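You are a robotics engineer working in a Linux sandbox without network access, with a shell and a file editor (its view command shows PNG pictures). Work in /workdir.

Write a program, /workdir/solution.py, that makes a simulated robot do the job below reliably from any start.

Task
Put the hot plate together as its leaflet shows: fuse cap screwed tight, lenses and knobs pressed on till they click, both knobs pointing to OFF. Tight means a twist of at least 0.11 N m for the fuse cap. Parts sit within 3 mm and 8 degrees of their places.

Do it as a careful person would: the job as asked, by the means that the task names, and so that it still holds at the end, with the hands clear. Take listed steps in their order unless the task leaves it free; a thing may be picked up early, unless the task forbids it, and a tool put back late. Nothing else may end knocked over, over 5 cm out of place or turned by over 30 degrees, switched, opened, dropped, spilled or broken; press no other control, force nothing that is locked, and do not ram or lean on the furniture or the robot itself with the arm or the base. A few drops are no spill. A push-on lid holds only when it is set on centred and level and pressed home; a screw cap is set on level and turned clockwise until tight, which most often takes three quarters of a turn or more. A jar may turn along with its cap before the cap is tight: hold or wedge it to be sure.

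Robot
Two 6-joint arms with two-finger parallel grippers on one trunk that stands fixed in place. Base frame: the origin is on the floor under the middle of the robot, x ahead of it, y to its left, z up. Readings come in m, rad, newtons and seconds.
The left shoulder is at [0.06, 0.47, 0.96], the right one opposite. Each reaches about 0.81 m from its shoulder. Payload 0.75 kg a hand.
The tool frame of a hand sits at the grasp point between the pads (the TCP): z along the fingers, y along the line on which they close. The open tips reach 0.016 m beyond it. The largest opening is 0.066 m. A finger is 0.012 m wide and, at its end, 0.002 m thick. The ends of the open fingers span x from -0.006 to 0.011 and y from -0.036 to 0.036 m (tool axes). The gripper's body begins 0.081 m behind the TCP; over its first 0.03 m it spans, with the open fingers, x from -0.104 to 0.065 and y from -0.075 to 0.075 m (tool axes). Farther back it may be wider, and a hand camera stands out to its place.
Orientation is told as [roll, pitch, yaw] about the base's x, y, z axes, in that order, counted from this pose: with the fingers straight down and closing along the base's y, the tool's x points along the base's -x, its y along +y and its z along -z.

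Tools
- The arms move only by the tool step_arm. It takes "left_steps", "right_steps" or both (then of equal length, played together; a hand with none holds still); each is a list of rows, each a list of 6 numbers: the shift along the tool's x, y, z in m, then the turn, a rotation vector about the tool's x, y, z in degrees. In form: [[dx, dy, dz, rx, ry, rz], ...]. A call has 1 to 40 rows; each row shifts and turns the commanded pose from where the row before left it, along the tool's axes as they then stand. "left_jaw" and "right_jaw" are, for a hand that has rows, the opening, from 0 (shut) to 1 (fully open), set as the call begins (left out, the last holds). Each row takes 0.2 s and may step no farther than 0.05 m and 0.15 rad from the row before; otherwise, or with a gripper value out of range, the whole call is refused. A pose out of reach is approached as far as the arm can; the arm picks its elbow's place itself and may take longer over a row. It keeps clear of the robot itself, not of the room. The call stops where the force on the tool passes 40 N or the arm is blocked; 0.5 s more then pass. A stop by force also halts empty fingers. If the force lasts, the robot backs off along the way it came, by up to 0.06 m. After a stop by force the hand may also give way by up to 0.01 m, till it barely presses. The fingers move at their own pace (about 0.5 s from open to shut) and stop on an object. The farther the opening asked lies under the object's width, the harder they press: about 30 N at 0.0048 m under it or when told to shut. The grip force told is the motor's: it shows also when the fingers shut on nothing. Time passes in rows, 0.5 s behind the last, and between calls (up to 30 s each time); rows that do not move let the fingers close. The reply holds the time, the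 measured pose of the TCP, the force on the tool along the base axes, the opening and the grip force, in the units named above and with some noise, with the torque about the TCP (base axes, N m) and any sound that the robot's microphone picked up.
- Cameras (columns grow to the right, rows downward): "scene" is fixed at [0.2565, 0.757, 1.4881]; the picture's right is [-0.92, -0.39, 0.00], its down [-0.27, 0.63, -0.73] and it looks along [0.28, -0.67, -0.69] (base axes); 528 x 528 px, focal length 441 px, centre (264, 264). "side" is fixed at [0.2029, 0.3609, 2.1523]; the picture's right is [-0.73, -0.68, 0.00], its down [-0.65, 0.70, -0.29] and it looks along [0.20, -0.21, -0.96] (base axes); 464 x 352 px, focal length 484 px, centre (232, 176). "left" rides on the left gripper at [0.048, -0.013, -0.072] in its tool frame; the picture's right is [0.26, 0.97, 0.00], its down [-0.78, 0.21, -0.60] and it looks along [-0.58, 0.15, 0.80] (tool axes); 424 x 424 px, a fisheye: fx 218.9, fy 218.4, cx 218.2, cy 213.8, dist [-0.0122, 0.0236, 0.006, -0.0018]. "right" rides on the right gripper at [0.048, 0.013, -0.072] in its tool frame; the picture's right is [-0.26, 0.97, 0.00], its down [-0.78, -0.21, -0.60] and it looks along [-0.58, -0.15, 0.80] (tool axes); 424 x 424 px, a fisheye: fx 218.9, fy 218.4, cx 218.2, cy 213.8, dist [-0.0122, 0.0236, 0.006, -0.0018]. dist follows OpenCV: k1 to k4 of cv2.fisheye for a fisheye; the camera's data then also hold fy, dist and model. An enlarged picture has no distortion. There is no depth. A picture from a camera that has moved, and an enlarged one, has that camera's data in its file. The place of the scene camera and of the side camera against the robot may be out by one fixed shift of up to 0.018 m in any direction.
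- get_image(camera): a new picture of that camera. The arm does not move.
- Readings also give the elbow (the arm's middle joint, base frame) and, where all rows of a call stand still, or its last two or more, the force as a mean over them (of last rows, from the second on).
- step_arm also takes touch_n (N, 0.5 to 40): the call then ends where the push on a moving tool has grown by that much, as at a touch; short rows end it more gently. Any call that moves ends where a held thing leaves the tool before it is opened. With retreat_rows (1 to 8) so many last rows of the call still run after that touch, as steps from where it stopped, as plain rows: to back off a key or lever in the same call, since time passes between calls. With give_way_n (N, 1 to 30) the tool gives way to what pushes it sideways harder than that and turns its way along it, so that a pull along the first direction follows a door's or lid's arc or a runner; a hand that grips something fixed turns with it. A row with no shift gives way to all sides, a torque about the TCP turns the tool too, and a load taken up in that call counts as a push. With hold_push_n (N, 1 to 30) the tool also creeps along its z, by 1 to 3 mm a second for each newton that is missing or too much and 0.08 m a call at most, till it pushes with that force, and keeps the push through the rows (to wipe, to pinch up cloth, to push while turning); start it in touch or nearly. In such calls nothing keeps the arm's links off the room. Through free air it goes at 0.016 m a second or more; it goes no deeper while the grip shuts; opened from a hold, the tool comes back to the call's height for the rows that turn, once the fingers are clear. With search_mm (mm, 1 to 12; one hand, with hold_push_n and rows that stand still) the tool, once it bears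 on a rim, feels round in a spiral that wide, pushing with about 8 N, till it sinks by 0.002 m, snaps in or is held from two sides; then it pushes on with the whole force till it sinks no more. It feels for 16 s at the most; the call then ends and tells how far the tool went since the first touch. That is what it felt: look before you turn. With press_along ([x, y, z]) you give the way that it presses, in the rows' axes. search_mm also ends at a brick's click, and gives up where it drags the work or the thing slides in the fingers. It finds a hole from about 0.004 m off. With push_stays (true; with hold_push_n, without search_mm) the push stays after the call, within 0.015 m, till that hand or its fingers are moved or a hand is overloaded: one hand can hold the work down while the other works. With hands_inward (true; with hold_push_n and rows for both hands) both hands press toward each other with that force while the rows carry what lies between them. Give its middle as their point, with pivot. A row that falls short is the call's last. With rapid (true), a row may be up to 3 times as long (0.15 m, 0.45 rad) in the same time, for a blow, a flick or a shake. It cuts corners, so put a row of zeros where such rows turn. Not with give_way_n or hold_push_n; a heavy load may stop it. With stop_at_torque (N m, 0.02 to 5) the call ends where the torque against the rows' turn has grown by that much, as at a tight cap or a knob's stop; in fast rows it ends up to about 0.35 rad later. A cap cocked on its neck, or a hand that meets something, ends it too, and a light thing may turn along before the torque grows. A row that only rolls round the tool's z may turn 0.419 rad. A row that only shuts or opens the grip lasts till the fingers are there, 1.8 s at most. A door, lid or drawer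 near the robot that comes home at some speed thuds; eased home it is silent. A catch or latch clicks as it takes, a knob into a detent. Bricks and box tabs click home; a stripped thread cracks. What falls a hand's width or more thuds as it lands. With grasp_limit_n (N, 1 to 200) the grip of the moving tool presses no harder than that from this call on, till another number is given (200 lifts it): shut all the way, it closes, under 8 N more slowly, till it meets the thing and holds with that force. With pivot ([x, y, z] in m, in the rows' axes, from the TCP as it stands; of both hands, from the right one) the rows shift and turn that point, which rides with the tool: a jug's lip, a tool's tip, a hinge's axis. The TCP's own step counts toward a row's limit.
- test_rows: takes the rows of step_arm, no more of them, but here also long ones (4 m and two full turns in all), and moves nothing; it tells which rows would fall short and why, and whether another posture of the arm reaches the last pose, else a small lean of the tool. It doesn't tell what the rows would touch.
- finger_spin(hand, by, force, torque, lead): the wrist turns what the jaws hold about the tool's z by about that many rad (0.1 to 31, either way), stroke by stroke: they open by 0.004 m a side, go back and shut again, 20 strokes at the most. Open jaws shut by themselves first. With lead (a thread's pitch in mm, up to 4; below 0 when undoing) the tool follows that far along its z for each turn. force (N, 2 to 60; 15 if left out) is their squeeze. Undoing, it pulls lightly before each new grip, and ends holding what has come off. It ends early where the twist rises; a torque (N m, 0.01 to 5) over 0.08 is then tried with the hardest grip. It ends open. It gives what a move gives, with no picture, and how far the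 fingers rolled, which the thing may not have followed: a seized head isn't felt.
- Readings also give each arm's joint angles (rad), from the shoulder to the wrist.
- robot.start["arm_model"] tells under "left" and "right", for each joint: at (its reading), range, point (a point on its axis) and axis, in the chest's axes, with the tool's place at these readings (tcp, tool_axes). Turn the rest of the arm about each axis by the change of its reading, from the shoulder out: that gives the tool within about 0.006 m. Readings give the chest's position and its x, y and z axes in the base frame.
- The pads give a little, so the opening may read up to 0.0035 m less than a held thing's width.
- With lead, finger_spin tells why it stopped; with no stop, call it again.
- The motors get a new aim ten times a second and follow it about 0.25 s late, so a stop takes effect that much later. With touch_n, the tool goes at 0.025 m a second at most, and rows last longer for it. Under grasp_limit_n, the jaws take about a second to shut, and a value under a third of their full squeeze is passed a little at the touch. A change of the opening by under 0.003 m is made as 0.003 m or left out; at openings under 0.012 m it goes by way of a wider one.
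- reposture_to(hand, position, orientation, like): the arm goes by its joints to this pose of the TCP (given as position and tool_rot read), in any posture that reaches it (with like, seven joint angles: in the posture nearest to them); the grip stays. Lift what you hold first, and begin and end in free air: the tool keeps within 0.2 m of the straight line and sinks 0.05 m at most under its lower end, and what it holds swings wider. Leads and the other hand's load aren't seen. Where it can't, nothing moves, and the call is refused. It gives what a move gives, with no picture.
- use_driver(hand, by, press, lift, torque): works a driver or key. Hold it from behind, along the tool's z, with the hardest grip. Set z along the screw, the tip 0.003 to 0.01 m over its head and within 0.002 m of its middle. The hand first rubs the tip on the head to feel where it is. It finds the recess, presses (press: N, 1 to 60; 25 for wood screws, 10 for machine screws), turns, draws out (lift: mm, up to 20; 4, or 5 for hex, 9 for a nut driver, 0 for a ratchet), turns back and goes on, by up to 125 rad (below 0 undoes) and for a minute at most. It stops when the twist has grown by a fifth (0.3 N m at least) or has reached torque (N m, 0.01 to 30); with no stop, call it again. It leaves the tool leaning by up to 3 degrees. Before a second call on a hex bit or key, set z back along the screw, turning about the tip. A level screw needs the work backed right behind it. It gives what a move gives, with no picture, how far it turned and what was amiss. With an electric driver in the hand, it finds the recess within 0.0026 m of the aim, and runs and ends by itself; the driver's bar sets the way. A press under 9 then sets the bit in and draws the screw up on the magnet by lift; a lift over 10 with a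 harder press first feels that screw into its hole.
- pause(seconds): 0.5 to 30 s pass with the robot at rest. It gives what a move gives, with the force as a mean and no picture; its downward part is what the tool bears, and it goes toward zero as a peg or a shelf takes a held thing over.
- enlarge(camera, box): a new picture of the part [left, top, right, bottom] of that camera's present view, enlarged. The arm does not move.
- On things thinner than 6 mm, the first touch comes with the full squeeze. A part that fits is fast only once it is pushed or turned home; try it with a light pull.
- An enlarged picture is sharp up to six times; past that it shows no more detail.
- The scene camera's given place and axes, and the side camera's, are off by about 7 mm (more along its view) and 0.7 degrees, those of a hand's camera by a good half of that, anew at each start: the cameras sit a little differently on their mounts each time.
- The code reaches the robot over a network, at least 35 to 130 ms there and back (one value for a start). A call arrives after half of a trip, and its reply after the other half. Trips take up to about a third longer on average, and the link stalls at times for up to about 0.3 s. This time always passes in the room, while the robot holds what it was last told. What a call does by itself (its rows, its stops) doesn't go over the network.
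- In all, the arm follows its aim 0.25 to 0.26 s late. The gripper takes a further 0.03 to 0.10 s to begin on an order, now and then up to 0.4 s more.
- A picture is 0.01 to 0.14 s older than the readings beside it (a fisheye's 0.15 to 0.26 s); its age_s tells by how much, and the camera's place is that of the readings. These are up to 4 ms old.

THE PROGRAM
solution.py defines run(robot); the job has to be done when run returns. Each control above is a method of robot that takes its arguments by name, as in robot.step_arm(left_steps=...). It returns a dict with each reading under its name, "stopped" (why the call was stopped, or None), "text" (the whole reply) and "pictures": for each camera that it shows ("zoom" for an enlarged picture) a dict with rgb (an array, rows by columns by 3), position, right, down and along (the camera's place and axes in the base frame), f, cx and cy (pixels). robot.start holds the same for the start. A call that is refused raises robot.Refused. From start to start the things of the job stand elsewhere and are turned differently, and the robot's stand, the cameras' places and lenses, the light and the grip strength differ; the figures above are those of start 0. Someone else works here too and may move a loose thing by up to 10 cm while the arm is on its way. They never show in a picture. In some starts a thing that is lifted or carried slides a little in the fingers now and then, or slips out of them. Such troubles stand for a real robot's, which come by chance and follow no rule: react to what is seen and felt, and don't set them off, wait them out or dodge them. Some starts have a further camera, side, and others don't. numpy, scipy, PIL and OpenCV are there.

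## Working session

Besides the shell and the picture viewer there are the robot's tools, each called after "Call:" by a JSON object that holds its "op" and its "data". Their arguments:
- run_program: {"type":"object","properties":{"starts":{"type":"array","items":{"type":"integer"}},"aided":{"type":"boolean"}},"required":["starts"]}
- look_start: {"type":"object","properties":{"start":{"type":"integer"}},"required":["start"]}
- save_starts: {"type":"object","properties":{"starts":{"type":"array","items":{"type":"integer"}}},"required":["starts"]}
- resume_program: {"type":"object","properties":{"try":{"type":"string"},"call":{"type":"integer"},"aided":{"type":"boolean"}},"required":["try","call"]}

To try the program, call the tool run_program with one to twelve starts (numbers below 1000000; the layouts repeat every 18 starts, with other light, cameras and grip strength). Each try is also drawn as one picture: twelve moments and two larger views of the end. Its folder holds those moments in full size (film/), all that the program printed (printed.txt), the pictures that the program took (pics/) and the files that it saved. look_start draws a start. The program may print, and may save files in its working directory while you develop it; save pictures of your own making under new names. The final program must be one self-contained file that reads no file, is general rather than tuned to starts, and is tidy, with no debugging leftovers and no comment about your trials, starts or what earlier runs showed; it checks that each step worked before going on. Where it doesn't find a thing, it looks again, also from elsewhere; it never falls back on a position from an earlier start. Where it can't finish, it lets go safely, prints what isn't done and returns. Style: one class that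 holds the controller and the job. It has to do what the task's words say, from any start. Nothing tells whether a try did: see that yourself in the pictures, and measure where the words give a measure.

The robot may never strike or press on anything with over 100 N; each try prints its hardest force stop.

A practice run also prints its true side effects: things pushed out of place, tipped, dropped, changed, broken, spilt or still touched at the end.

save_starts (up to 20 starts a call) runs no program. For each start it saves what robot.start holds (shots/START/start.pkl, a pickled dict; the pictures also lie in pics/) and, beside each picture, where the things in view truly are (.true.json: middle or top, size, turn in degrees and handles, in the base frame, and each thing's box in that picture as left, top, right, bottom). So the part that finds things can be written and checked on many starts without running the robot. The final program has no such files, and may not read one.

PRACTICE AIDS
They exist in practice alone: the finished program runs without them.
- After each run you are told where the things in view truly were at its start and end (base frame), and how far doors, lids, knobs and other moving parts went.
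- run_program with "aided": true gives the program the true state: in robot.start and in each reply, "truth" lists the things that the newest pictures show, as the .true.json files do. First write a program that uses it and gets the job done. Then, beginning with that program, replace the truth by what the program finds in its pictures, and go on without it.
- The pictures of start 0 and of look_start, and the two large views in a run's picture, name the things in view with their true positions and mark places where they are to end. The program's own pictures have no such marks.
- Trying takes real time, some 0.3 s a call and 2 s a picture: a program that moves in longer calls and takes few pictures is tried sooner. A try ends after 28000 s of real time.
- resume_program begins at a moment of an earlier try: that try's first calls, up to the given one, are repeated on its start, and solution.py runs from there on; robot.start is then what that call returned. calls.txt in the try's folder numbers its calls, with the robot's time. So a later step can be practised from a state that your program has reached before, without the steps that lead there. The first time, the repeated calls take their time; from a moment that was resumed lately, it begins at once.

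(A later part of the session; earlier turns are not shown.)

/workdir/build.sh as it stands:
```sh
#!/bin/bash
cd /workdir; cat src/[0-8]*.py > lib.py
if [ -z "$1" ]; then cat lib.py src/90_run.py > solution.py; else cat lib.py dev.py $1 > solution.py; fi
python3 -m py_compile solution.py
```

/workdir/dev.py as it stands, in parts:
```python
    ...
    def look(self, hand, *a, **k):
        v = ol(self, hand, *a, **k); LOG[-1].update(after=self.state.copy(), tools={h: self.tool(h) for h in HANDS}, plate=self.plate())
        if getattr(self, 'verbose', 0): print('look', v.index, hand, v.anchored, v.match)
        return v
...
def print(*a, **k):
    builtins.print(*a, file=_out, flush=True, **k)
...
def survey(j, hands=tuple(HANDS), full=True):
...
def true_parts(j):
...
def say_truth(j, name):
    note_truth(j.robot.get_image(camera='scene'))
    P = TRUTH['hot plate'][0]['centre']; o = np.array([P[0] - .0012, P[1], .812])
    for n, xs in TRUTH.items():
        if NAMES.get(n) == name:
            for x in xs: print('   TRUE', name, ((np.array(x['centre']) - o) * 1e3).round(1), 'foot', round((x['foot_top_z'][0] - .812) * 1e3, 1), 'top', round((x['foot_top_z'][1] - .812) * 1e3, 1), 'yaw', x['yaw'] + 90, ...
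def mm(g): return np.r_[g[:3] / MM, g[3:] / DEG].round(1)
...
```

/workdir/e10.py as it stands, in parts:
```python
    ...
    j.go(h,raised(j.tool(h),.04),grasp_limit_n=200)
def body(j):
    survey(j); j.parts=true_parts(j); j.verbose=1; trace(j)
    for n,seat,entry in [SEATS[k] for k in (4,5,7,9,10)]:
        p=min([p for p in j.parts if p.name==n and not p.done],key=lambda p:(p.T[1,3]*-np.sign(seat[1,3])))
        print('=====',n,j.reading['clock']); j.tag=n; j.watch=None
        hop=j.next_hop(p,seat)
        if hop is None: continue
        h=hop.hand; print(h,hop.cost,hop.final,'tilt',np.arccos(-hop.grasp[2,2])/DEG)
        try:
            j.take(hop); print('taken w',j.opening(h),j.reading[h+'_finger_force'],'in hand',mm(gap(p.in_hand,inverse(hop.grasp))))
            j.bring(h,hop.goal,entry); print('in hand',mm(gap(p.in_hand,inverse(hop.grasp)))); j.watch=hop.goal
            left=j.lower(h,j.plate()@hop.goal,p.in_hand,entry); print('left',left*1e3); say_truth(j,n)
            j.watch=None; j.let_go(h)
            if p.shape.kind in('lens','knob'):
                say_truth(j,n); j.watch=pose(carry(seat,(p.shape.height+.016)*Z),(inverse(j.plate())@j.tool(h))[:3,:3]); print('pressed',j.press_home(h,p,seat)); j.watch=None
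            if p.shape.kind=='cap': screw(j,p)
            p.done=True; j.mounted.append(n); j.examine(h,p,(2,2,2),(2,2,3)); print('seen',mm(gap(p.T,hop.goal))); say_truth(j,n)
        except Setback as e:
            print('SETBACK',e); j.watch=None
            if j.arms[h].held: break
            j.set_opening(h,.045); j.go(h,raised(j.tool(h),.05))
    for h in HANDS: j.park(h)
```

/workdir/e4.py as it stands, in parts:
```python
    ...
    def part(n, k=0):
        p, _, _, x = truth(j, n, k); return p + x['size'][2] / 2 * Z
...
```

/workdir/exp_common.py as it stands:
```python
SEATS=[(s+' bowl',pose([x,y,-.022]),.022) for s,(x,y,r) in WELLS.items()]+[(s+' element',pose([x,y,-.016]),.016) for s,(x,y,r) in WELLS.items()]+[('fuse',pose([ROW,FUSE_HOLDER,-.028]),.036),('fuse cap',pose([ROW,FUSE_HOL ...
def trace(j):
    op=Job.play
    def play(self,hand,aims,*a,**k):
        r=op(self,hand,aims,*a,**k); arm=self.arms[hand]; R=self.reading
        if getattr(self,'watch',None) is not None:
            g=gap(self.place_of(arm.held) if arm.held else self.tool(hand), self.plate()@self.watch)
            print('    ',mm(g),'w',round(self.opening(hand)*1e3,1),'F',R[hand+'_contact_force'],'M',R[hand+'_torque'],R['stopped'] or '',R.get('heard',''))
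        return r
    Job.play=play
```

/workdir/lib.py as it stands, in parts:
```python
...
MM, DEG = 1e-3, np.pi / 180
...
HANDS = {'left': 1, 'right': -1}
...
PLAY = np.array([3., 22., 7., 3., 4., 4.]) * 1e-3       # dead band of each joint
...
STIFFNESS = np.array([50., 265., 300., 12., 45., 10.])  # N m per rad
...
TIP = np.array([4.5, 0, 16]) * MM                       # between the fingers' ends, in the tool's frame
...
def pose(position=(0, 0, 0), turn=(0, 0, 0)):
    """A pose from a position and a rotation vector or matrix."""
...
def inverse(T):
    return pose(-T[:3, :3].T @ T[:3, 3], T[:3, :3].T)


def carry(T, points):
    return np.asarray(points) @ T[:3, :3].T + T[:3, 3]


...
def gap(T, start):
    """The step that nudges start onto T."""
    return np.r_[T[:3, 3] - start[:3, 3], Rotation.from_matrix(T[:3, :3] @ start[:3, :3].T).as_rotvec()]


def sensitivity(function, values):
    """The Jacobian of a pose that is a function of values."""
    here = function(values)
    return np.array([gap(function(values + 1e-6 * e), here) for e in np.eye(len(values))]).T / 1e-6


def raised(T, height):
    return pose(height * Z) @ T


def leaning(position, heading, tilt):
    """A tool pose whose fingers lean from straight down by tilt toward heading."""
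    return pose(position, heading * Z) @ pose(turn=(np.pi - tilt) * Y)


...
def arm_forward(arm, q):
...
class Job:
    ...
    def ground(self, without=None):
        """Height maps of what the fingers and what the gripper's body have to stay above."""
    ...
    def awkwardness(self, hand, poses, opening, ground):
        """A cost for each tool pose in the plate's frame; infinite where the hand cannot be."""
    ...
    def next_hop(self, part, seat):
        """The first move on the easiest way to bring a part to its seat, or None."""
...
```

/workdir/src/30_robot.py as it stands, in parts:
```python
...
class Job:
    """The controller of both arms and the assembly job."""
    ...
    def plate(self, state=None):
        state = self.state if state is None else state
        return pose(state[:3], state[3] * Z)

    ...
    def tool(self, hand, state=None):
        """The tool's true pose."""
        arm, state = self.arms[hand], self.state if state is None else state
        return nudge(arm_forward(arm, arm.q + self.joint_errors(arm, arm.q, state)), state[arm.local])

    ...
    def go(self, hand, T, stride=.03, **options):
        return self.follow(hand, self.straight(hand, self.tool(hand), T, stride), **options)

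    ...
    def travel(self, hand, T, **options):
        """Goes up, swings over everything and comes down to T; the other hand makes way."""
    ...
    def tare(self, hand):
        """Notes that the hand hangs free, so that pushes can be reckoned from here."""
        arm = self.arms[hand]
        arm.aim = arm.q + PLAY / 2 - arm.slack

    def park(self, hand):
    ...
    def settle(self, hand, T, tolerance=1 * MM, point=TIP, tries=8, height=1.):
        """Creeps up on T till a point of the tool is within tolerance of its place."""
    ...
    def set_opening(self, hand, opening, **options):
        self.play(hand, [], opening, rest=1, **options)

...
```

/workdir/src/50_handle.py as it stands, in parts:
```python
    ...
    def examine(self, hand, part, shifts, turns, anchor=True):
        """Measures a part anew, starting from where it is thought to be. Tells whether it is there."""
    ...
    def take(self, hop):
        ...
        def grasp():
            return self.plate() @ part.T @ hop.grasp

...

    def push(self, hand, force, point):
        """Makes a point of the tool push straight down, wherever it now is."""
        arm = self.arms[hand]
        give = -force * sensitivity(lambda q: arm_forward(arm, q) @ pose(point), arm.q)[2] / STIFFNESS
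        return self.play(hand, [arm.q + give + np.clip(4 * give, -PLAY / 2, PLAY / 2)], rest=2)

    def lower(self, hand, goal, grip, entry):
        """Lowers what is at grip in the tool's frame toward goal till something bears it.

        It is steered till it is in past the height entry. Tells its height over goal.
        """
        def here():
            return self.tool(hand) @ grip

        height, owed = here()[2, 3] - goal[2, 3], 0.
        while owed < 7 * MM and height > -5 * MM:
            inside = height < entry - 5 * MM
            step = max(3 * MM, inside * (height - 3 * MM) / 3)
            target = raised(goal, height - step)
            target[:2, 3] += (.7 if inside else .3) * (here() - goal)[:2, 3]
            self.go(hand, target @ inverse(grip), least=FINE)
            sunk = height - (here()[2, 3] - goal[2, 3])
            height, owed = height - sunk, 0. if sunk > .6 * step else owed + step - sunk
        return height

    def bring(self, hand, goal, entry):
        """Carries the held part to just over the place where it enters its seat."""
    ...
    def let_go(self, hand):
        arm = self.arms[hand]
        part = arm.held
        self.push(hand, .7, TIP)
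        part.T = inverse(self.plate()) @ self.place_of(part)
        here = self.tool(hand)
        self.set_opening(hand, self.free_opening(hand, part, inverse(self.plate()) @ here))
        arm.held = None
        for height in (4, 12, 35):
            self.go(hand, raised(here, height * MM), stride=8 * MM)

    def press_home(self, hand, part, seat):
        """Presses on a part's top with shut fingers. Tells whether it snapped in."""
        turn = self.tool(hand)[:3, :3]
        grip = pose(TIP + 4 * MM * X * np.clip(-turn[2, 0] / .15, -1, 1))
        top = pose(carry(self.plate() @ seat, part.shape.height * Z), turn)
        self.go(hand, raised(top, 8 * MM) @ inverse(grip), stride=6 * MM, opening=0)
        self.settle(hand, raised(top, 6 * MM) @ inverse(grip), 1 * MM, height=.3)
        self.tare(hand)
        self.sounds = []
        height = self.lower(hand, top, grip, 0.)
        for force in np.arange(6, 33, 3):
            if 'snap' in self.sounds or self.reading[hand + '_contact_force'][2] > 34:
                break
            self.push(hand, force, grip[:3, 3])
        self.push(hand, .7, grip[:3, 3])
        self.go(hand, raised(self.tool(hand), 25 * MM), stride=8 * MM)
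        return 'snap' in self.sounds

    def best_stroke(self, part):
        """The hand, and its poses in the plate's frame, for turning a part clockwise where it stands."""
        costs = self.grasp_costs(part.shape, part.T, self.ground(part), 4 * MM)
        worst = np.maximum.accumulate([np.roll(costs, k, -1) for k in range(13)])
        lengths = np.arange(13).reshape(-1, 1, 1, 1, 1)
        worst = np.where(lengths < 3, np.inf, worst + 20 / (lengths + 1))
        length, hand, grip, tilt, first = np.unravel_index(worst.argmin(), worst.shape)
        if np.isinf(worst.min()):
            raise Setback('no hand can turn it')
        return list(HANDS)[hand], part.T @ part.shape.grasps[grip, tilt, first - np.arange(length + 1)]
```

View /workdir/tmp/a.png

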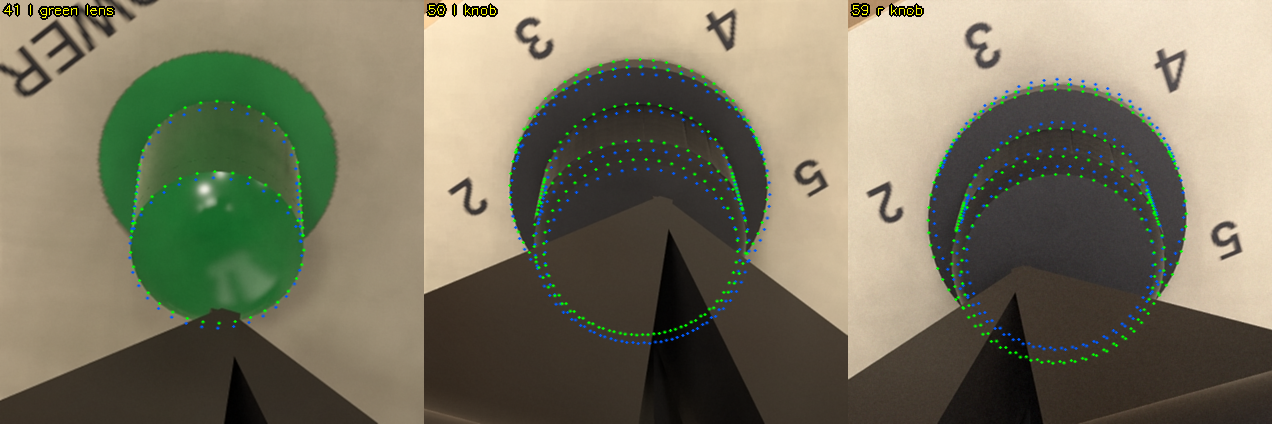

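```bash
cd /workdir && python3 - <<'E'
s=open('src/50_handle.py').read()
a=s.index("    def push("); b=s.index("    def lower(")
s=s[:a]+'''    def push(self, hand, force, point, rest=None):
        """Makes a point of the tool push straight down where it is at the joint readings rest."""
        arm = self.arms[hand]
        rest = arm.q if rest is None else rest
        give = -force * sensitivity(lambda q: arm_forward(arm, q) @ pose(point), rest)[2] / STIFFNESS
        return self.play(hand, [rest + give + np.clip(2 * give, -PLAY / 2, PLAY / 2)], rest=2)

'''+s[b:]
s=s.replace("while owed < 7 * MM and height > -5 * MM:","while owed < (7 * MM if height > 3 * MM else 1.5 * MM) and height > -3 * MM:")
s=s.replace("self.push(hand, .7, TIP)","self.push(hand, 1.5, TIP)")
a=s.index("    def press_home("); b=s.index("    def best_stroke(")
s=s[:a]+'''    def snapped(self):
        return [sound for sound in ['pop', *self.sounds] if sound in ('snap', 'pop')][-1] == 'snap'

    def press(self, hand, point):
        """Pushes down harder and harder till it snaps, something slides or the arm can do no more."""
        rest, start = self.arms[hand].q, carry(self.tool(hand), point)
        for force in np.arange(7, 40, 3):
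            slid = np.linalg.norm(carry(self.tool(hand), point) - start) > 3 * MM
            if self.snapped() or slid or self.reading[hand + '_contact_force'][2] > 33:
                break
            if not self.push(hand, force, point, rest):
                break
        return self.snapped()

    def press_home(self, hand, part, seat):
        """Presses on a part's top with shut fingers."""
        top = carry(seat, part.shape.height * Z)
        outward = carry(self.plate(), top) - self.arms[hand].shoulder
        tilts = np.arange(0, 45, 2.5) * DEG
        poses = np.array([leaning(top, np.arctan2(outward[1], outward[0]) - self.state[3], tilt) for tilt in tilts])
        best = self.awkwardness(hand, poses @ pose(-TIP), 0, self.ground(part)).argmin()
        grip, top = pose(TIP + 4 * MM * X * min(1, tilts[best] / .1)), self.plate() @ poses[best]
        self.travel(hand, raised(top, 12 * MM) @ inverse(grip), opening=0, rest=1)
        self.look(hand)
        self.settle(hand, raised(top, 5 * MM) @ inverse(grip), 1 * MM, height=.3)
        self.tare(hand)
        self.lower(hand, top, grip, 0.)
        self.press(hand, grip[:3, 3])
        self.push(hand, 1.5, grip[:3, 3])
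        self.go(hand, raised(self.tool(hand), 25 * MM), stride=8 * MM)

'''+s[b:]
open('src/50_handle.py','w').write(s)
open('e11.py','w').write('''
def body(j):
    survey(j); j.parts=true_parts(j); j.verbose=1; trace(j)
    op=Job.push
    def push(self,h,f,*a):
        r=op(self,h,f,*a)
        if f in (13,22,31): say_truth(j,j.tag)
        return r
    Job.push=push
    for k in (6,7,8,9,10):
        n,seat,entry=SEATS[k]
        if k==10: seat=seat@pose(turn=30*DEG*Z)
        p=min([p for p in j.parts if p.name==n and not p.done],key=lambda p:(p.T[1,3]*-np.sign(seat[1,3])))
        print('=====',n,j.reading['clock']); j.tag=n; j.watch=None
        hop=j.next_hop(p,seat)
        if hop is None: continue
        h=hop.hand; print(h,hop.cost,hop.final,'tilt',np.arccos(-hop.grasp[2,2])/DEG); j.sounds=[]
        try:
            j.take(hop); j.bring(h,hop.goal,entry); print('in hand',mm(gap(p.in_hand,inverse(hop.grasp)))); j.watch=hop.goal
            left=j.lower(h,j.plate()@hop.goal,p.in_hand,entry); print('left',left*1e3); say_truth(j,n)
            j.watch=None; j.let_go(h); say_truth(j,n)
            if not j.snapped():
                j.watch=pose(carry(seat,(p.shape.height+.016)*Z),np.diag([-1.,1,-1])); j.press_home(h,p,seat); print('pressed',j.snapped()); j.watch=None
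            p.done=True; j.mounted.append(n); j.set_opening(h,.05); j.examine(h,p,(2,2,2),(2,2,3)); print('seen',mm(gap(p.T,seat))); say_truth(j,n)
            if n=='knob':
                p.T=seat; h,poses=j.best_stroke(p); poses=poses[len(poses)//2-1:]; T=j.plate()@poses[0]; c=pose(carry(j.plate(),seat[:3,3]))
                j.travel(h,raised(T,.02),opening=.042); j.settle(h,T); j.tare(h); j.set_opening(h,0)
                for a in ((-5,-10,-15,-20,-25,-30) if k==10 else (3,6,9,12,6,0)):
                    j.go(h,c@pose(turn=a*DEG*Z)@inverse(c)@T); R=j.reading; print('turn',a,np.array(R[h+'_torque'])@j.tool(h)[:3,2],R.get('heard',''))
                    if a in (12,-15): say_truth(j,n)
                j.set_opening(h,.042); j.go(h,raised(j.tool(h),.04),rest=1); say_truth(j,n); j.examine(h,p,(2,2,2),(2,2,3)); print('seen',mm(gap(p.T,SEATS[k][1])))
        except Setback as e:
            print('SETBACK',e); j.watch=None
            if j.arms[h].held: break
            j.set_opening(h,.045); j.go(h,raised(j.tool(h),.05))
    for h in HANDS: j.park(h)
''')
s=open('dev.py').read()
s=s.replace("            for x in xs: print('   TRUE'","            for x in [x for x in xs if x['foot_top_z'][1] > .8] or xs: print('   TRUE'")
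open('dev.py','w').write(s)
E
./build.sh "exp_common.py e11.py"
```

```text
(no output)
```

Call:
{"op": "run_program", "data": {"starts": [9,2], "aided": true}}

```text
start 9: the program ran to its end; ended at 345 s after 340 calls; force stops 0; side effects: none; picture: runs/018_start9/film.png
truly, at the start (base frame, m): large chrome bowl middle [0.38, 0.37, 0.768], turned -90.0 degrees; large heating element middle [0.558, 0.37, 0.77], turned -90.0 degrees; small chrome bowl middle [0.379, -0.282, 0.768], turned 120.0 degrees; small heating element middle [0.558, -0.26, 0.77], turned -90.0 degrees; cartridge fuse middle [0.327, 0.075, 0.776], turned -90.0 degrees; control knob middle [0.304, 0.155, 0.763], turned -80.0 degrees; control knob middle [0.307, -0.126, 0.763], turned 87.0 degrees; red lamp lens middle [0.3, 0.099, 0.76], turned -77.0 degrees; red lamp lens middle [0.351, 0.15, 0.76], turned 171.0 degrees; green lamp lens middle [0.327, -0.07, 0.76], turned -90.0 degrees; fuse cap middle [0.343, 0.019, 0.764], turned 32.0 degrees; hot plate middle [0.512, 0.055, 0.788], turned -90.0 degrees; hot plate parts board middle [0.475, 0.055, 0.755], turned -90.0 degrees; hot plate leaflet middle [0.777, 0.237, 0.873], turned -88.0 degrees
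truly, at the end (base frame, m): large chrome bowl middle [0.38, 0.37, 0.768], turned -90.0 degrees; large heating element middle [0.558, 0.37, 0.77], turned -90.0 degrees; small chrome bowl middle [0.379, -0.282, 0.768], turned 120.0 degrees; small heating element middle [0.558, -0.26, 0.77], turned -90.0 degrees; cartridge fuse middle [0.327, 0.075, 0.776], turned -90.0 degrees; control knob middle [0.411, 0.151, 0.823], turned -84.0 degrees; control knob middle [0.411, -0.049, 0.823], turned -86.0 degrees; red lamp lens middle [0.411, -0.113, 0.82], turned -108.0 degrees; red lamp lens middle [0.411, 0.215, 0.82], turned 132.0 degrees; green lamp lens middle [0.411, 0.019, 0.821], turned -81.0 degrees; fuse cap middle [0.343, 0.019, 0.764], turned 32.0 degrees; bamboo tray middle [0.45, -0.52, 0.755], turned -90.0 degrees; folded teal t-shirt middle [0.485, 0.585, 0.771], turned -89.0 degrees; folded teal t-shirt middle [0.495, 0.589, 0.75], turned -91.0 degrees; palm brush middle [0.655, -0.47, 0.771], turned -90.0 degrees; scouring salt tub middle [0.655, -0.4, 0.773], turned -90.0 degrees

start 2: the program ran to its end; ended at 273 s after 278 calls; force stops 0; side effects: none; picture: runs/018_start2/film.png
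truly, at the start (base frame, m): large chrome bowl middle [0.48, 0.27, 0.768], turned -90.0 degrees; large heating element middle [0.658, 0.27, 0.77], turned -90.0 degrees; small chrome bowl middle [0.48, -0.36, 0.768], turned -90.0 degrees; small heating element middle [0.658, -0.36, 0.77], turned -90.0 degrees; cartridge fuse middle [0.427, -0.025, 0.776], turned -90.0 degrees; control knob middle [0.429, 0.15, 0.763], turned -65.0 degrees; control knob middle [0.602, -0.452, 0.763], turned 18.0 degrees; red lamp lens middle [0.417, 0.019, 0.76], turned 162.0 degrees; red lamp lens middle [0.438, -0.142, 0.76], turned 179.0 degrees; green lamp lens middle [0.385, -0.029, 0.748], turned -139.0 degrees; fuse cap middle [0.42, 0.099, 0.764], turned 4.0 degrees; hot plate middle [0.612, -0.045, 0.788], turned -90.0 degrees; hot plate parts board middle [0.575, -0.045, 0.755], turned -90.0 degrees
truly, at the end (base frame, m): large chrome bowl middle [0.48, 0.27, 0.768], turned -90.0 degrees; large heating element middle [0.658, 0.27, 0.77], turned -90.0 degrees; small chrome bowl middle [0.48, -0.36, 0.768], turned -90.0 degrees; small heating element middle [0.658, -0.36, 0.77], turned -90.0 degrees; cartridge fuse middle [0.427, -0.025, 0.776], turned -90.0 degrees; control knob middle [0.445, 0.176, 0.763], turned -64.0 degrees; control knob middle [0.511, -0.149, 0.823], turned -81.0 degrees; red lamp lens middle [0.511, 0.115, 0.821], turned 167.0 degrees; red lamp lens middle [0.511, -0.213, 0.82], turned -167.0 degrees; green lamp lens middle [0.511, -0.081, 0.821], turned -100.0 degrees; fuse cap middle [0.42, 0.099, 0.764], turned 4.0 degrees; folded teal t-shirt middle [0.585, 0.485, 0.771], turned -89.0 degrees; folded teal t-shirt middle [0.595, 0.489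, 0.75], turned -91.0 degrees; bamboo tray middle [0.55, -0.62, 0.755], turned -90.0 degrees
```

```bash
cd /workdir; for r in runs/018*; do echo $r; grep -v '^look\|^  fit' $r/out.txt | sed -E 's/ M \[[^]]*\]//; s/ +/ /g' | cut -c1-100; done
```

```text
runs/018_start2
plate True [ 0.594 -0.059 0.804 -0.064]
left fingers True [ 0.766 1.53 -0.047 -4.394 -1.178 -1.304] [ 0.899 1.011 -4.033 -5.479 -1.676 1.233
right fingers True [-4.067 2.248 1.005 6.56 0.212 -0.65 ] [-2.708 1.801 1.738 6.838 -0.17 -1.393]
===== red lens 42.4
left 0.10727047032999708 True tilt 4.999999999999992
in hand [ 1.3 -0.1 -0.1 0.1 0.1 -0. ]
 [-0.4 -0. 11.4 0.1 -0.3 -0.1] w 15.0 F [5.3, -3.1, 1.6] 
 [ 0.4 -0.7 12.1 -0. -0.4 -0.2] w 15.0 F [-12.9, 9.9, 0.7] 
 [-0.2 -1. 10.7 -0.3 -0.1 0. ] w 15.0 F [-8.4, 6.7, 0.9] 
 [-0.6 -0.1 7.2 -0. 0.2 0. ] w 15.0 F [-8.2, 6.6, 2.2] 
 [-0. -0.3 4. -0.1 -0.1 0.1] w 15.0 F [1.9, -1.7, 3.4] 
 [-0.1 0.3 2.2 -0. 0.2 0.1] w 15.0 F [-12.3, 8.8, 3.8] 
 [ 0.9 -0.4 2.1 -0.2 0. 0.1] w 15.0 F [-1.1, 2.3, 10.0] 
left 2.0972080835371942
 TRUE red lens [-99.8 160. 9. ] foot 1.0 top 17.0 yaw 260.0 tilt 0 {}
 TRUE red lens [-99.8 160. 9. ] foot 1.0 top 17.0 yaw 261.0 tilt 0 {}
 [ 6. -5.9 19.8 -1.8 -5.8 -38.4] w 0.0 F [2.4, -2.6, 3.4] 
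 [ 3.3 -4.4 2.3 -1.6 -4.4 -38.6] w 0.0 F [-12.8, 9.2, -0.3] 
 [ 4.9 -3.9 4.2 -1.6 -4.5 -38.6] w 0.0 F [-2.5, 1.0, -4.0] 
 [ 5.3 -4.3 2. -1.7 -4.8 -38.6] w 0.0 F [15.6, -11.3, 0.6] 
 [ 5.7 -4.4 1.6 -1.9 -5.1 -38.7] w 0.0 F [5.1, -4.8, 9.5] 
 [ 5.4 -3.8 1.5 -1.8 -5.2 -38.7] w 0.0 F [9.5, -7.3, 12.9] 
 [ 5.4 -3.4 1.2 -1.8 -5.2 -38.8] w 0.0 F [4.6, -3.5, 14.4] 
 [ 4.9 -2.7 0.6 -1.5 -5. -38.9] w 0.0 F [-6.5, 3.1, 15.3] 
 TRUE red lens [-99.8 160. 9. ] foot 0.0 top 18.0 yaw 261.0 tilt 5 {}
 [ 5.1 -2.7 0.4 -1.3 -5.1 -39. ] w 0.0 F [7.8, -7.1, 19.6] 
 [ 4.9 -2.7 0.3 -1.3 -5.2 -39.1] w 0.0 F [-0.7, -0.3, 21.6] 
 [ 4.8 -2.8 0.2 -1.3 -5.2 -39.1] w 0.0 F [-0.5, -0.7, 23.1] 
 TRUE red lens [-99.8 160. 9. ] foot 0.0 top 18.0 yaw 260.0 tilt 6 {}
 [ 4.8 -2.9 0.1 -1.1 -5.3 -39.3] w 0.0 F [-5.5, 2.8, 25.3] 
 [ 4.9 -2.8 -0.1 -0.9 -5.3 -39.3] w 0.0 F [5.5, -6.2, 32.1] 
 [ 4.7 -2.7 -0.2 -0.9 -5.3 -39.3] w 0.0 F [-7.9, 4.9, 30.3] 
 TRUE red lens [-99.8 161. 9. ] foot 0.0 top 18.0 yaw 260.0 tilt 6 {}
 [ 4.7 -2.6 -0.2 -0.8 -5.3 -39.3] w 0.0 F [-2.9, 2.3, 33.8] 
 [ 5. -3.5 1.6 -0.9 -5.6 -39.3] w 0.0 F [2.5, -2.1, 4.7] 
 [ -1.5 1.7 5.2 -0.1 -3.3 -39.4] w 0.0 F [2.3, -1.5, -6.4] 
pressed False
seen [ -0.2 -0.2 1.9 -0.1 0.3 -99.9]
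 TRUE red lens [-99.8 160. 9. ] foot 1.0 top 17.0 yaw 257.0 tilt 0 {}
===== green lens 103.8
right 0.6915597359047472 True tilt 10.000000000000012
in hand [ 0.9 0.1 -0.2 0.1 0.1 0.1]
 [-1. -0.9 7.7 -0.3 0.1 -0.2] w 14.6 F [-11.0, -9.2, 2.9] 
 [-0.4 0.2 3.9 0.1 -0. -0.2] w 14.6 F [2.7, 1.1, 3.8] 
 [-0.7 0.3 2.5 0.3 0.1 0.2] w 14.6 F [-0.8, 0.3, 4.2] 
left 2.460088684572148
 TRUE green lens [-99.8 -36. 9. ] foot 1.0 top 18.0 yaw -10.0 tilt 1 {}
 TRUE green lens [-99.8 -36. 9. ] foot 1.0 top 17.0 yaw -9.0 tilt 0 {}
 [ 5.2 4.7 18.2 4.6 -12.6 41.2] w 0.0 F [3.9, 2.9, 2.6] 
 [ 3. 3. 9. 4.5 -12.2 41.3] w 0.0 F [2.1, 3.5, 2.9] 
 [ 3.4 3.5 6.2 4.5 -12. 41.3] w 0.0 F [-14.1, -11.9, -0.1] 
 [ 3.8 3.3 3.4 4.5 -12.2 41.3] w 0.0 F [2.5, 1.7, 2.2] 
 [ 3.7 3.2 2.8 4.5 -12.2 41.3] w 0.0 F [-11.6, -9.9, 2.5] 
 [ 2.5 2.6 1.5 4.8 -11.8 41.2] w 0.0 F [8.3, 7.9, 12.1] 
 [ 2.1 2.2 1.5 4.8 -11.7 41.2] w 0.0 F [-3.6, -2.9, 11.5] 
 [ 2.3 2.2 1.5 4.8 -11.6 41.2] w 0.0 F [1.8, 1.9, 15.5] 
 TRUE green lens [-100.8 -36. 9. ] foot -1.0 top 18.0 yaw -9.0 tilt 8 {}
 [ 1.9 2.1 1.6 4.6 -11.5 41.2] w 0.0 F [-6.4, -5.9, 17.2] 
 [ 1.9 2.2 1.4 4.6 -11.5 41.2] w 0.0 F [-0.2, -0.5, 21.6] 
 [ 1.3 1.7 1.5 4.5 -11.3 41.3] w 0.0 F [-8.0, -7.0, 20.5] 
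 TRUE green lens [-100.8 -37. 9. ] foot -1.0 top 19.0 yaw -9.0 tilt 12 {}
 [ 1.7 1.9 2. 4.7 -11.4 41.1] w 0.0 F [0.0, -0.5, 6.1] 
 [-3.5 -2.3 8.4 4. -9.1 41.1] w 0.0 F [-1.7, 0.3, -5.5] 
pressed False
seen [ 0. 0.2 2. -0. -0. -9.8]
 TRUE green lens [-99.8 -36. 9. ] foot 1.0 top 17.0 yaw -9.0 tilt 0 {}
===== red lens 149.8
right 0.01440216939063398 True tilt 0.0
in hand [ 0.4 0.1 -0.5 0.1 0.2 0.2]
 [ 2.1 -0.1 12.9 0.1 -0.5 -0.1] w 15.0 F [2.1, 1.0, 3.1] 
 [ 1.5 -0.9 11.5 -0.1 -0.4 -0. ] w 15.0 F [-6.0, -3.6, 1.8] 
 [-0.6 -0.6 7.2 -0.1 0.4 -0.1] w 15.0 F [-11.2, -6.9, -0.1] 
 [-0.6 0.1 4.4 0.1 0.2 -0.1] w 15.0 F [3.3, 2.0, 3.0] 
 [-0.1 0. 2.4 0.1 -0.2 0.1] w 15.0 F [1.8, 1.6, 3.7] 
 [ 0.3 0.5 1.7 0.1 -0.2 0.1] w 15.0 F [-10.2, -7.8, 4.1] 
left 1.707385281414009
 TRUE red lens [-99.8 160. 9. ] foot 1.0 top 17.0 yaw 257.0 tilt 0 {}
 TRUE red lens [ -99.8 -168. 9. ] foot 1.0 top 18.0 yaw -80.0 tilt 0 {}
 TRUE red lens [-99.8 160. 9. ] foot 1.0 top 17.0 yaw 257.0 tilt 0 {}
 TRUE red lens [ -99.8 -168. 9. ] foot 1.0 top 17.0 yaw -77.0 tilt 0 {}
 [ 5.8 3.2 18.3 0.3 -0.8 29.9] w 0.0 F [1.0, 1.2, 3.9] 
 [ 4. 2.3 4.8 0.1 -0.2 30.1] w 0.0 F [1.4, 0.8, 4.4] 
 [ 3.1 1.7 0.8 -0.1 0.2 30.3] w 0.0 F [-2.6, -1.6, 4.8] 
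 [ 3.3 1.9 0.8 -0.1 0.1 30.4] w 0.0 F [-4.0, -2.6, 8.2] 
 [ 3. 2. 0.4 0. 0.2 30.5] w 0.0 F [-7.2, -5.0, 10.4] 
 [ 3. 1.6 -0.8 -0. 0.2 30.5] w 0.0 F [4.6, 3.1, 14.1] snap
 [ 2.8 1.5 -0.4 -0. 0.2 30.6] w 0.0 F [-7.1, -5.2, 4.3] 
 [-2.5 -1. 7.1 -0.5 2.4 30.6] w 0.0 F [1.9, 0.9, -6.2] 
pressed True
seen [ -0.1 0. 0.5 -0.2 0. -79.8]
 TRUE red lens [-99.8 160. 9. ] foot 1.0 top 17.0 yaw 257.0 tilt 0 {}
 TRUE red lens [ -99.8 -168. 8. ] foot 0.0 top 16.0 yaw -77.0 tilt 0 {}
===== knob 188.8
left 0.7861633039954554 True tilt 15.000000000000018
SETBACK the part is not where it was
===== knob 199.3
right 0.2888047546280271 True tilt 0.0
in hand [-0.8 0.1 -3.3 -0.1 -1. 1.3]
 [ 1.1 0.2 14.7 0.3 -0.3 -0.3] w 26.3 F [3.9, 1.1, 2.5] 
 [ 0.4 0.5 14. -0.1 -0.3 -0.3] w 26.3 F [-12.9, -10.1, 0.9] 
 [-0.4 1.2 12.2 -0.1 0.2 0.2] w 26.3 F [-6.2, -4.2, 2.1] 
 [ 0.7 -0.5 8.9 0.1 0.1 0.1] w 26.3 F [12.0, 9.3, -2.2] 
 [ 0.5 -0.1 4.3 0.3 -0.1 0.2] w 26.3 F [6.1, 3.3, 3.6] 
 [ 0.2 0.1 3.2 0.1 -0.2 -0. ] w 26.3 F [-9.7, -7.6, 1.2] 
 [ 0.8 0.4 1.8 0.1 -0.3 -0. ] w 26.3 F [-2.1, -2.1, 3.9] 
left 1.8268332628758044
 TRUE knob [ -99.8 -104. 12. ] foot 1.0 top 24.0 yaw 32.0 tilt 0 {}
 TRUE knob [ -99.8 -104. 12. ] foot 1.0 top 23.0 yaw 33.0 tilt 0 {}
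 [ 5.9 2.8 15.4 0.8 -2.9 36.3] w 0.0 F [5.2, 4.1, 3.3] 
 [ 5.7 3. 11.1 0.9 -2.9 36.3] w 0.0 F [1.3, 0.6, 3.3] 
 [ 4.2 3.8 2.9 1. -2.3 36.3] w 0.0 F [-5.0, -3.4, 1.9] 
 [ 5.6 3.9 1.4 0.8 -2.6 36.5] w 0.0 F [0.8, 0.8, 4.0] 
 [ 5.9 4. 0.9 0.7 -2.8 36. ] w 0.0 F [10.0, 6.7, 10.8] 
 [ 5.1 3.9 0.4 0.8 -2.6 36. ] w 0.0 F [6.3, 5.0, 13.2] 
 [ 5.1 3.7 0.5 0.7 -2.4 36. ] w 0.0 F [0.6, 0.9, 13.7] 
 [ 5.3 3.6 -0.3 0.7 -2.5 36. ] w 0.0 F [-2.0, -1.8, 16.4] snap
 TRUE knob [ -99.8 -104. 11. ] foot 0.0 top 23.0 yaw 33.0 tilt 1 {}
 [ 5.3 3.6 0. 0.5 -2.5 36.1] w 0.0 F [-4.0, -3.0, 1.4] 
 [ 2.7 1.7 11.4 -0. -0.9 36. ] w 0.0 F [-3.7, -3.4, -4.4] 
pressed True
seen [ 1.7 -0.1 0.4 0.2 -0.5 2.6]
 TRUE knob [ -99.8 -104. 11. ] foot 0.0 top 22.0 yaw 33.0 tilt 0 {}
turn -5 -0.019716406720237507 
turn -10 -0.08036329711867934 
turn -15 -0.040546559920284976 
 TRUE knob [ -99.8 -104. 11. ] foot 0.0 top 22.0 yaw 21.0 tilt 0 {}
turn -20 -0.08880539873481982 
turn -25 -0.1097555375320049 
turn -30 -0.1406463980425513 
 TRUE knob [ -99.8 -104. 11. ] foot 0.0 top 22.0 yaw 9.0 tilt 0 {}
seen [-0.1 0.3 0.3 -0.3 0.3 8.4]
runs/018_start9
plate True [0.528 0.068 0.811 0.049]
left fingers True [ 0.372 1.355 2.301 -2.393 6.311 0.647] [ 1.738 1.413 2.862 -2.452 5.754 -1.491]
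right fingers True [-4.136 -2.414 -3.151 4.114 -8.623 1.27 ] [-2.873 -3.015 -2.659 4.608 -8.843 0.57
===== red lens 46.0
left 0.07657689892525457 True tilt 0.0
in hand [-0.4 -0.1 -0.3 0.2 0. 0.2]
 [-0.5 0.6 8.3 0.3 0.2 -0. ] w 14.8 F [-4.6, 3.1, 3.5] 
 [ 0.9 0.7 5.9 0.1 -0.3 -0. ] w 14.8 F [1.1, -0.7, 3.7] 
 [ 0.5 0.2 3.5 -0.1 0. 0.4] w 14.8 F [0.5, 0.2, 3.0] 
 [ 0.8 0.1 1.9 -0.1 -0. 0.4] w 14.8 F [-4.8, 3.7, 4.6] 
 [ 1.4 -0.3 1.7 -0.2 -0.1 -0. ] w 14.8 F [0.7, 0.2, 11.0] 
left 1.7045679600354857
 TRUE red lens [-99.8 159. 9. ] foot 1.0 top 17.0 yaw 220.0 tilt 0 {}
 TRUE red lens [-99.8 160. 9. ] foot 1.0 top 17.0 yaw 222.0 tilt 0 {}
 [ 4.6 -4. 14. -0.3 -0.4 -35.6] w 0.0 F [1.5, -0.6, 4.7] 
 [ 4. -3.2 4.8 -0.2 0.1 -35.5] w 0.0 F [1.2, -1.1, 3.2] 
 [ 4.5 -2.3 2.5 0. -0.1 -35.5] w 0.0 F [2.3, -0.5, 4.4] 
 [ 4.1 -2.2 0.9 0.1 -0.2 -35.5] w 0.0 F [1.9, -1.2, 9.3] 
 [ 4.2 -2.3 0.9 0.1 -0.2 -35.5] w 0.0 F [-4.0, 3.4, 11.6] 
 [ 4.1 -2.1 0.8 0.5 -0.4 -35.5] w 0.0 F [1.4, -0.2, 13.4] 
 [ 4. -2. 0.9 0.4 -0.6 -35.5] w 0.0 F [-4.2, 1.4, 14.6] 
 [ 4.1 -2.1 0.7 0.4 -0.6 -35.6] w 0.0 F [-1.2, 0.5, 19.0] 
 TRUE red lens [-99.8 160. 9. ] foot 1.0 top 17.0 yaw 222.0 tilt 1 {}
 [ 4. -1.6 -0.1 0.6 -0.5 -35.6] w 0.0 F [-0.4, 0.0, 23.1] snap
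 [ 3.8 -1.9 -0.1 0.8 -0.6 -35.7] w 0.0 F [-1.1, 2.2, 4.2] 
 [ -1.9 2.3 11.6 1.5 1.2 -35.7] w 0.0 F [0.9, 0.6, -6.8] 
pressed True
seen [ 0.1 0.1 0.4 -0.2 0. -140.4]
 TRUE red lens [-99.8 160. 8. ] foot 0.0 top 16.0 yaw 222.0 tilt 0 {}
===== green lens 94.4
left 0.50599894166876 True tilt 10.000000000000012
in hand [-0.5 -0.1 -0.5 0.4 0.2 -0.3]
 [ 0.9 -0. 10.7 0. -0.3 -0.3] w 15.1 F [9.2, -11.8, -1.8] 
 [-0.6 -0.1 6.2 0.2 0.1 -0.1] w 15.1 F [-5.1, 6.6, 2.1] 
 [-0.5 -0.2 3.9 0.2 0.1 -0.1] w 15.1 F [-2.4, 2.6, 2.9] 
 [ 0.4 -0.8 0.7 -0.4 0. -0.1] w 15.1 F [4.3, -6.3, 8.9] 
 [ 0.4 -0.8 0.9 -0.2 -0.2 -0.2] w 15.1 F [-4.0, 4.9, 5.4] 
left 0.873627878709482
 TRUE green lens [-99.8 -37. 9. ] foot 1.0 top 17.0 yaw 9.0 tilt 1 {}
 TRUE green lens [-99.8 -36. 9. ] foot 1.0 top 17.0 yaw 9.0 tilt 0 {}
 [ 5.7 -5.1 20.1 -3.8 -8. -51.1] w 0.0 F [-1.3, 1.7, 3.1] 
 [ 2.9 -3.7 2.8 -3.4 -6.2 -51.4] w 0.0 F [-11.0, 13.1, -0.5] 
 [ 4.7 -4.5 2.8 -3.4 -6.8 -51.6] w 0.0 F [6.3, -7.3, -3.8] 
 [ 3.8 -5.8 4.9 -3.5 -7. -51.8] w 0.0 F [8.0, -11.2, -4.5] 
 [ 3.6 -5.5 4.1 -3.4 -7.1 -51.9] w 0.0 F [5.6, -5.4, 0.8] 
 [ 3.7 -3.5 2.4 -2.9 -7. -51.9] w 0.0 F [1.4, -1.6, 2.6] 
 [ 3.3 -3. 1.9 -2.9 -6.8 -51.9] w 0.0 F [-0.9, 1.4, 7.9] 
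 [ 3. -3. 1.8 -2.8 -6.7 -51.9] w 0.0 F [3.3, -3.5, 1.6] 
 [ 1. -1.5 14.6 -2.3 -5.5 -52.1] w 0.0 F [1.8, -2.1, -6.4] 
pressed False
seen [-0.1 0.1 1.8 -0. 0.2 9.8]
 TRUE green lens [-99.8 -36. 9. ] foot 1.0 top 17.0 yaw 9.0 tilt 0 {}
===== red lens 136.2
right 1.2352023894776702 True tilt 10.000000000000012
in hand [ 2.3 0. 5.2 -0.2 0.3 -0.1]
 [ 0.2 0.8 10.1 0.2 -0.3 -0.1] w 14.6 F [1.6, 2.6, 2.7] 
 [-0. 0.7 8.4 0. -0.2 -0.1] w 14.6 F [-3.7, -3.8, 2.8] 
 [ 0.2 1.1 6. 0.3 0.1 -0.1] w 14.6 F [-3.3, -4.1, 3.4] 
 [ 0.4 -0. 2.8 -0.2 -0. 0.3] w 14.6 F [-2.9, -3.5, 2.6] 
 [ 0.8 -0.1 0.3 -0.3 -0. 0.4] w 14.6 F [-2.1, -3.0, 3.7] 
 [ 2.1 1.6 -0.4 0.4 -0.3 0.3] w 14.6 F [2.8, 2.2, 12.1] 
left -0.39044070495641847
 TRUE red lens [ -99.8 -167. 9. ] foot 1.0 top 17.0 yaw -28.0 tilt 1 {}
 TRUE red lens [-99.8 160. 8. ] foot 0.0 top 16.0 yaw 222.0 tilt 0 {}
 TRUE red lens [ -99.8 -168. 9. ] foot 1.0 top 17.0 yaw -17.0 tilt 0 {}
 TRUE red lens [-99.8 160. 8. ] foot 0.0 top 16.0 yaw 222.0 tilt 0 {}
 [ 3.5 2. 14.9 0.1 -0.3 46.5] w 0.0 F [-6.0, -6.2, 1.1] 
 [ 4. 3.2 6.7 0.1 -0.3 46.5] w 0.0 F [-2.8, -3.2, 3.3] 
 [ 2.8 4.2 5. 0. -0.2 46.5] w 0.0 F [-2.3, -2.8, 1.0] 
 [ 1.8 3. 4.7 -0.1 0.2 46.5] w 0.0 F [6.8, 9.0, -4.0] 
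 [ 2.3 3.5 4.3 -0. -0. 46.5] w 0.0 F [2.4, 2.0, 3.9] 
 [ 2.1 3.5 2.1 0. -0.2 46.6] w 0.0 F [0.8, 0.9, 4.6] 
 [ 2.7 3.4 -0.1 0.1 -0.2 46.4] w 0.0 F [0.0, -0.7, 7.8] 
 [ 2.8 3.4 -0.2 0.1 -0.2 46.5] w 0.0 F [-4.3, -4.1, 11.0] 
 [ 2.6 3.7 -0.2 0.4 -0.1 46.4] w 0.0 F [0.2, 0.6, 10.4] 
 [ 2.5 3.7 -0.2 0.7 0. 46.2] w 0.0 F [0.4, 0.8, 13.1] 
 [ 2.3 3.7 -0.3 0.7 0.1 46.1] w 0.0 F [-1.9, -3.1, 14.5] 
 TRUE red lens [ -99.8 -168. 9. ] foot 1.0 top 17.0 yaw -17.0 tilt 1 {}
 TRUE red lens [-99.8 160. 8. ] foot 0.0 top 16.0 yaw 222.0 tilt 0 {}
 [ 2.4 3.8 -0.4 0.7 0.1 46.2] w 0.0 F [-0.5, -1.2, 16.9] 
 [ 2.4 4. -1.5 1. 0.3 45.9] w 0.0 F [-1.4, -1.9, 18.2] snap
 [ 2.2 2.8 -1. 1.3 0.6 45.7] w 0.0 F [1.6, 2.0, 2.4] 
 [-0.3 0.3 8.5 0.7 2.1 45.7] w 0.0 F [1.4, 1.4, -6.0] 
pressed True
seen [ -0. 0.1 0.3 -0. 0. -29.7]
 TRUE red lens [ -99.8 -168. 8. ] foot 0.0 top 16.0 yaw -18.0 tilt 0 {}
 TRUE red lens [-99.8 160. 8. ] foot 0.0 top 16.0 yaw 222.0 tilt 0 {}
===== knob 195.1
left 0.008698399414272003 True tilt 0.0
in hand [ 0.2 -0. -0.1 0.2 -0.6 2.5]
 [ 0.2 0.3 12.4 -0.2 -0.1 -0. ] w 26.3 F [1.3, -1.5, 3.6] 
 [ 0.4 0.1 7.8 0. 0. -0. ] w 26.3 F [-6.0, 4.8, 1.9] 
 [ 0.5 0.2 6.8 0.1 0.1 -0. ] w 26.3 F [-4.5, 4.3, 5.3] 
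 [ 0.8 -0.2 2.2 0.1 0.2 -0. ] w 26.3 F [1.2, -0.9, 3.2] 
 [ 1.3 -0.6 1.6 -0.3 -0.3 -0.1] w 26.3 F [5.2, -4.9, 10.0] 
left 1.610698679349265
 TRUE knob [-99.8 96. 12. ] foot 1.0 top 24.0 yaw 2.0 tilt 1 {}
 TRUE knob [-99.8 96. 12. ] foot 1.0 top 23.0 yaw 2.0 tilt 0 {}
 [ 4.5 -3.3 17.1 -0.6 -0.8 -41.6] w 0.0 F [2.3, -0.9, 3.0] 
 [ 2.1 -2.7 2.2 0.3 0.4 -41.7] w 0.0 F [-4.0, 4.4, 2.0] 
 [ 3.8 -2. 2.2 0.3 0.3 -41.4] w 0.0 F [-0.5, -0.1, -5.2] 
 [ 4.7 -2.8 5.8 0. -0.2 -41.4] w 0.0 F [6.6, -5.7, -3.2] 
 [ 4.8 -3.2 6.6 -0.1 -0.5 -41.4] w 0.0 F [10.9, -9.3, -2.8] 
 [ 3.5 -1.8 7. 0.1 0. -41.6] w 0.0 F [-3.5, 1.9, 1.6] 
 [ 3.1 -1.6 4.6 0.2 0.3 -41.7] w 0.0 F [-4.5, 4.3, 1.4] 
 [ 4.2 -3.6 3.5 -0. -0.3 -41.8] w 0.0 F [2.6, -1.6, 2.2] 
 [ 3.3 -2.7 4.4 0.1 0. -41.8] w 0.0 F [10.3, -8.2, -3.3] 
 [ 3.8 -3.2 4.5 0. -0.2 -41.8] w 0.0 F [2.6, -1.5, 3.2] 
 [ 3.4 -3.8 1.4 0. -0.2 -41.8] w 0.0 F [1.6, -0.3, 3.4] 
 [ 3.6 -4.1 0.8 -0. -0.3 -41.9] w 0.0 F [2.5, -2.5, 10.5] 
 [ 3.6 -4. 0.8 0. -0.3 -41.9] w 0.0 F [-0.3, 0.9, 10.8] 
 [ 3.5 -3.9 0.7 0.4 -0.4 -41.9] w 0.0 F [0.7, -0.6, 14.4] 
 [ 3.5 -3.9 0.7 0.4 -0.4 -41.9] w 0.0 F [-3.9, 2.9, 15.7] 
 TRUE knob [-99.8 96. 12. ] foot 1.0 top 23.0 yaw 2.0 tilt 0 {}
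 [ 3.2 -3.7 -0.3 0.4 -0.2 -41.9] w 0.0 F [-1.1, 1.6, 17.7] snap
 [ 3.1 -3.8 -0.4 0.4 -0.2 -41.9] w 0.0 F [2.5, -1.6, 2.7] 
 [ -1.2 -1.2 11.8 1. 1.3 -41.8] w 0.0 F [2.1, -0.1, -6.7] 
pressed True
seen [ 0.1 -0.1 0.2 -0.3 -0.4 1.2]
 TRUE knob [-99.8 96. 11. ] foot 0.0 top 22.0 yaw 2.0 tilt 0 {}
turn 3 8.865566479456733e-05 
turn 6 0.11979724710591348 
turn 9 0.0899281142598305 
turn 12 0.10989916761996218 
 TRUE knob [-99.8 96. 11. ] foot 0.0 top 22.0 yaw 15.0 tilt 0 {}
turn 6 -0.020186542626180637 
turn 0 -0.06065951199807134 
 TRUE knob [-99.8 96. 11. ] foot 0.0 top 22.0 yaw 6.0 tilt 0 {}
seen [ 0.2 -0.1 0.5 -0.1 -0.4 5.5]
===== knob 264.2
right 0.40946997881439917 True tilt 0.0
in hand [-0.2 -0.1 0.7 0. -0.9 0.1]
 [ 0.2 0.8 13. 0.3 0.1 0.1] w 26.8 F [2.6, 3.4, 3.3] 
 [ 1.1 -0.5 10.7 0. -0.3 0.3] w 26.8 F [0.2, -0.8, 2.8] 
 [-0.3 0. 8.6 -0. -0. 0.3] w 26.8 F [-4.6, -6.8, 1.5] 
 [-0.2 -0.2 6.2 -0.1 0.1 0.2] w 26.8 F [-3.3, -4.0, 2.7] 
 [ 0.2 0.1 3.9 -0.1 0. 0.2] w 26.8 F [0.1, 0.3, 3.8] 
 [ 0.4 0.7 1.2 0.1 -0.1 0.2] w 26.8 F [0.4, 1.7, 5.4] 
 [ 0.6 0.8 0.9 0.2 -0.2 0.2] w 26.8 F [4.9, 7.3, 10.7] 
left 0.8956052701369899
 TRUE knob [-99.8 96. 11. ] foot 0.0 top 22.0 yaw 6.0 tilt 0 {}
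 TRUE knob [ -99.8 -104. 12. ] foot 1.0 top 24.0 yaw 31.0 tilt 1 {}
 TRUE knob [-99.8 96. 11. ] foot 0.0 top 22.0 yaw 6.0 tilt 0 {}
 TRUE knob [ -99.8 -104. 12. ] foot 1.0 top 23.0 yaw 30.0 tilt 0 {}
 [ 5.2 3.1 12.9 0.9 -2.2 51. ] w 0.0 F [4.6, 6.4, 1.9] 
 [ 3.2 5.4 8.8 1.1 -2.7 51.3] w 0.0 F [3.1, 2.8, 3.2] 
 [ 2.7 4.6 4.4 0.9 -2.5 51.1] w 0.0 F [-6.1, -8.3, 1.3] 
 [ 2.4 3.6 1.5 0.8 -2.1 51. ] w 0.0 F [-5.2, -7.3, 2.5] 
 [ 4. 4.8 1.4 1.2 -2.5 51.1] w 0.0 F [-3.6, -2.6, 5.8] 
 [ 3.9 4.9 1.1 1.5 -2.3 51.1] w 0.0 F [2.6, 2.9, 10.0] 
 [ 3.6 4.5 0.7 1.5 -2. 51. ] w 0.0 F [-3.4, -5.0, 12.0] 
 [ 3.5 4.4 -0.1 1.5 -2. 51. ] w 0.0 F [0.9, -1.1, 15.7] snap
 TRUE knob [-99.8 96. 11. ] foot 0.0 top 22.0 yaw 6.0 tilt 0 {}
 TRUE knob [ -99.8 -104. 11. ] foot 0.0 top 23.0 yaw 30.0 tilt 1 {}
 [ 3.1 4. 0.1 1.8 -1.7 51. ] w 0.0 F [-6.3, -8.3, 1.2] 
 [ 0.9 1.2 7.9 1.2 -0.2 51. ] w 0.0 F [0.2, -0.6, -5.3] 
pressed True
seen [ 0. 0. 0.3 0.6 -0.7 1. ]
 TRUE knob [-99.8 96. 11. ] foot 0.0 top 22.0 yaw 6.0 tilt 0 {}
 TRUE knob [ -99.8 -104. 11. ] foot 0.0 top 22.0 yaw 30.0 tilt 0 {}
turn -5 -0.10257081135934724 
turn -10 -0.1109674881298735 
turn -15 -0.019945949984480085 
 TRUE knob [-99.8 96. 11. ] foot 0.0 top 22.0 yaw 6.0 tilt 0 {}
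 TRUE knob [ -99.8 -104. 11. ] foot 0.0 top 22.0 yaw 16.0 tilt 0 {}
turn -20 0.03043007219271656 
turn -25 -0.020055236097564953 
turn -30 -0.01974311210436414 
 TRUE knob [-99.8 96. 11. ] foot 0.0 top 22.0 yaw 6.0 tilt 0 {}
 TRUE knob [ -99.8 -104. 11. ] foot 0.0 top 22.0 yaw 4.0 tilt 0 {}
seen [ 0.6 -0. -0.1 0.1 -0.1 4.3]
```

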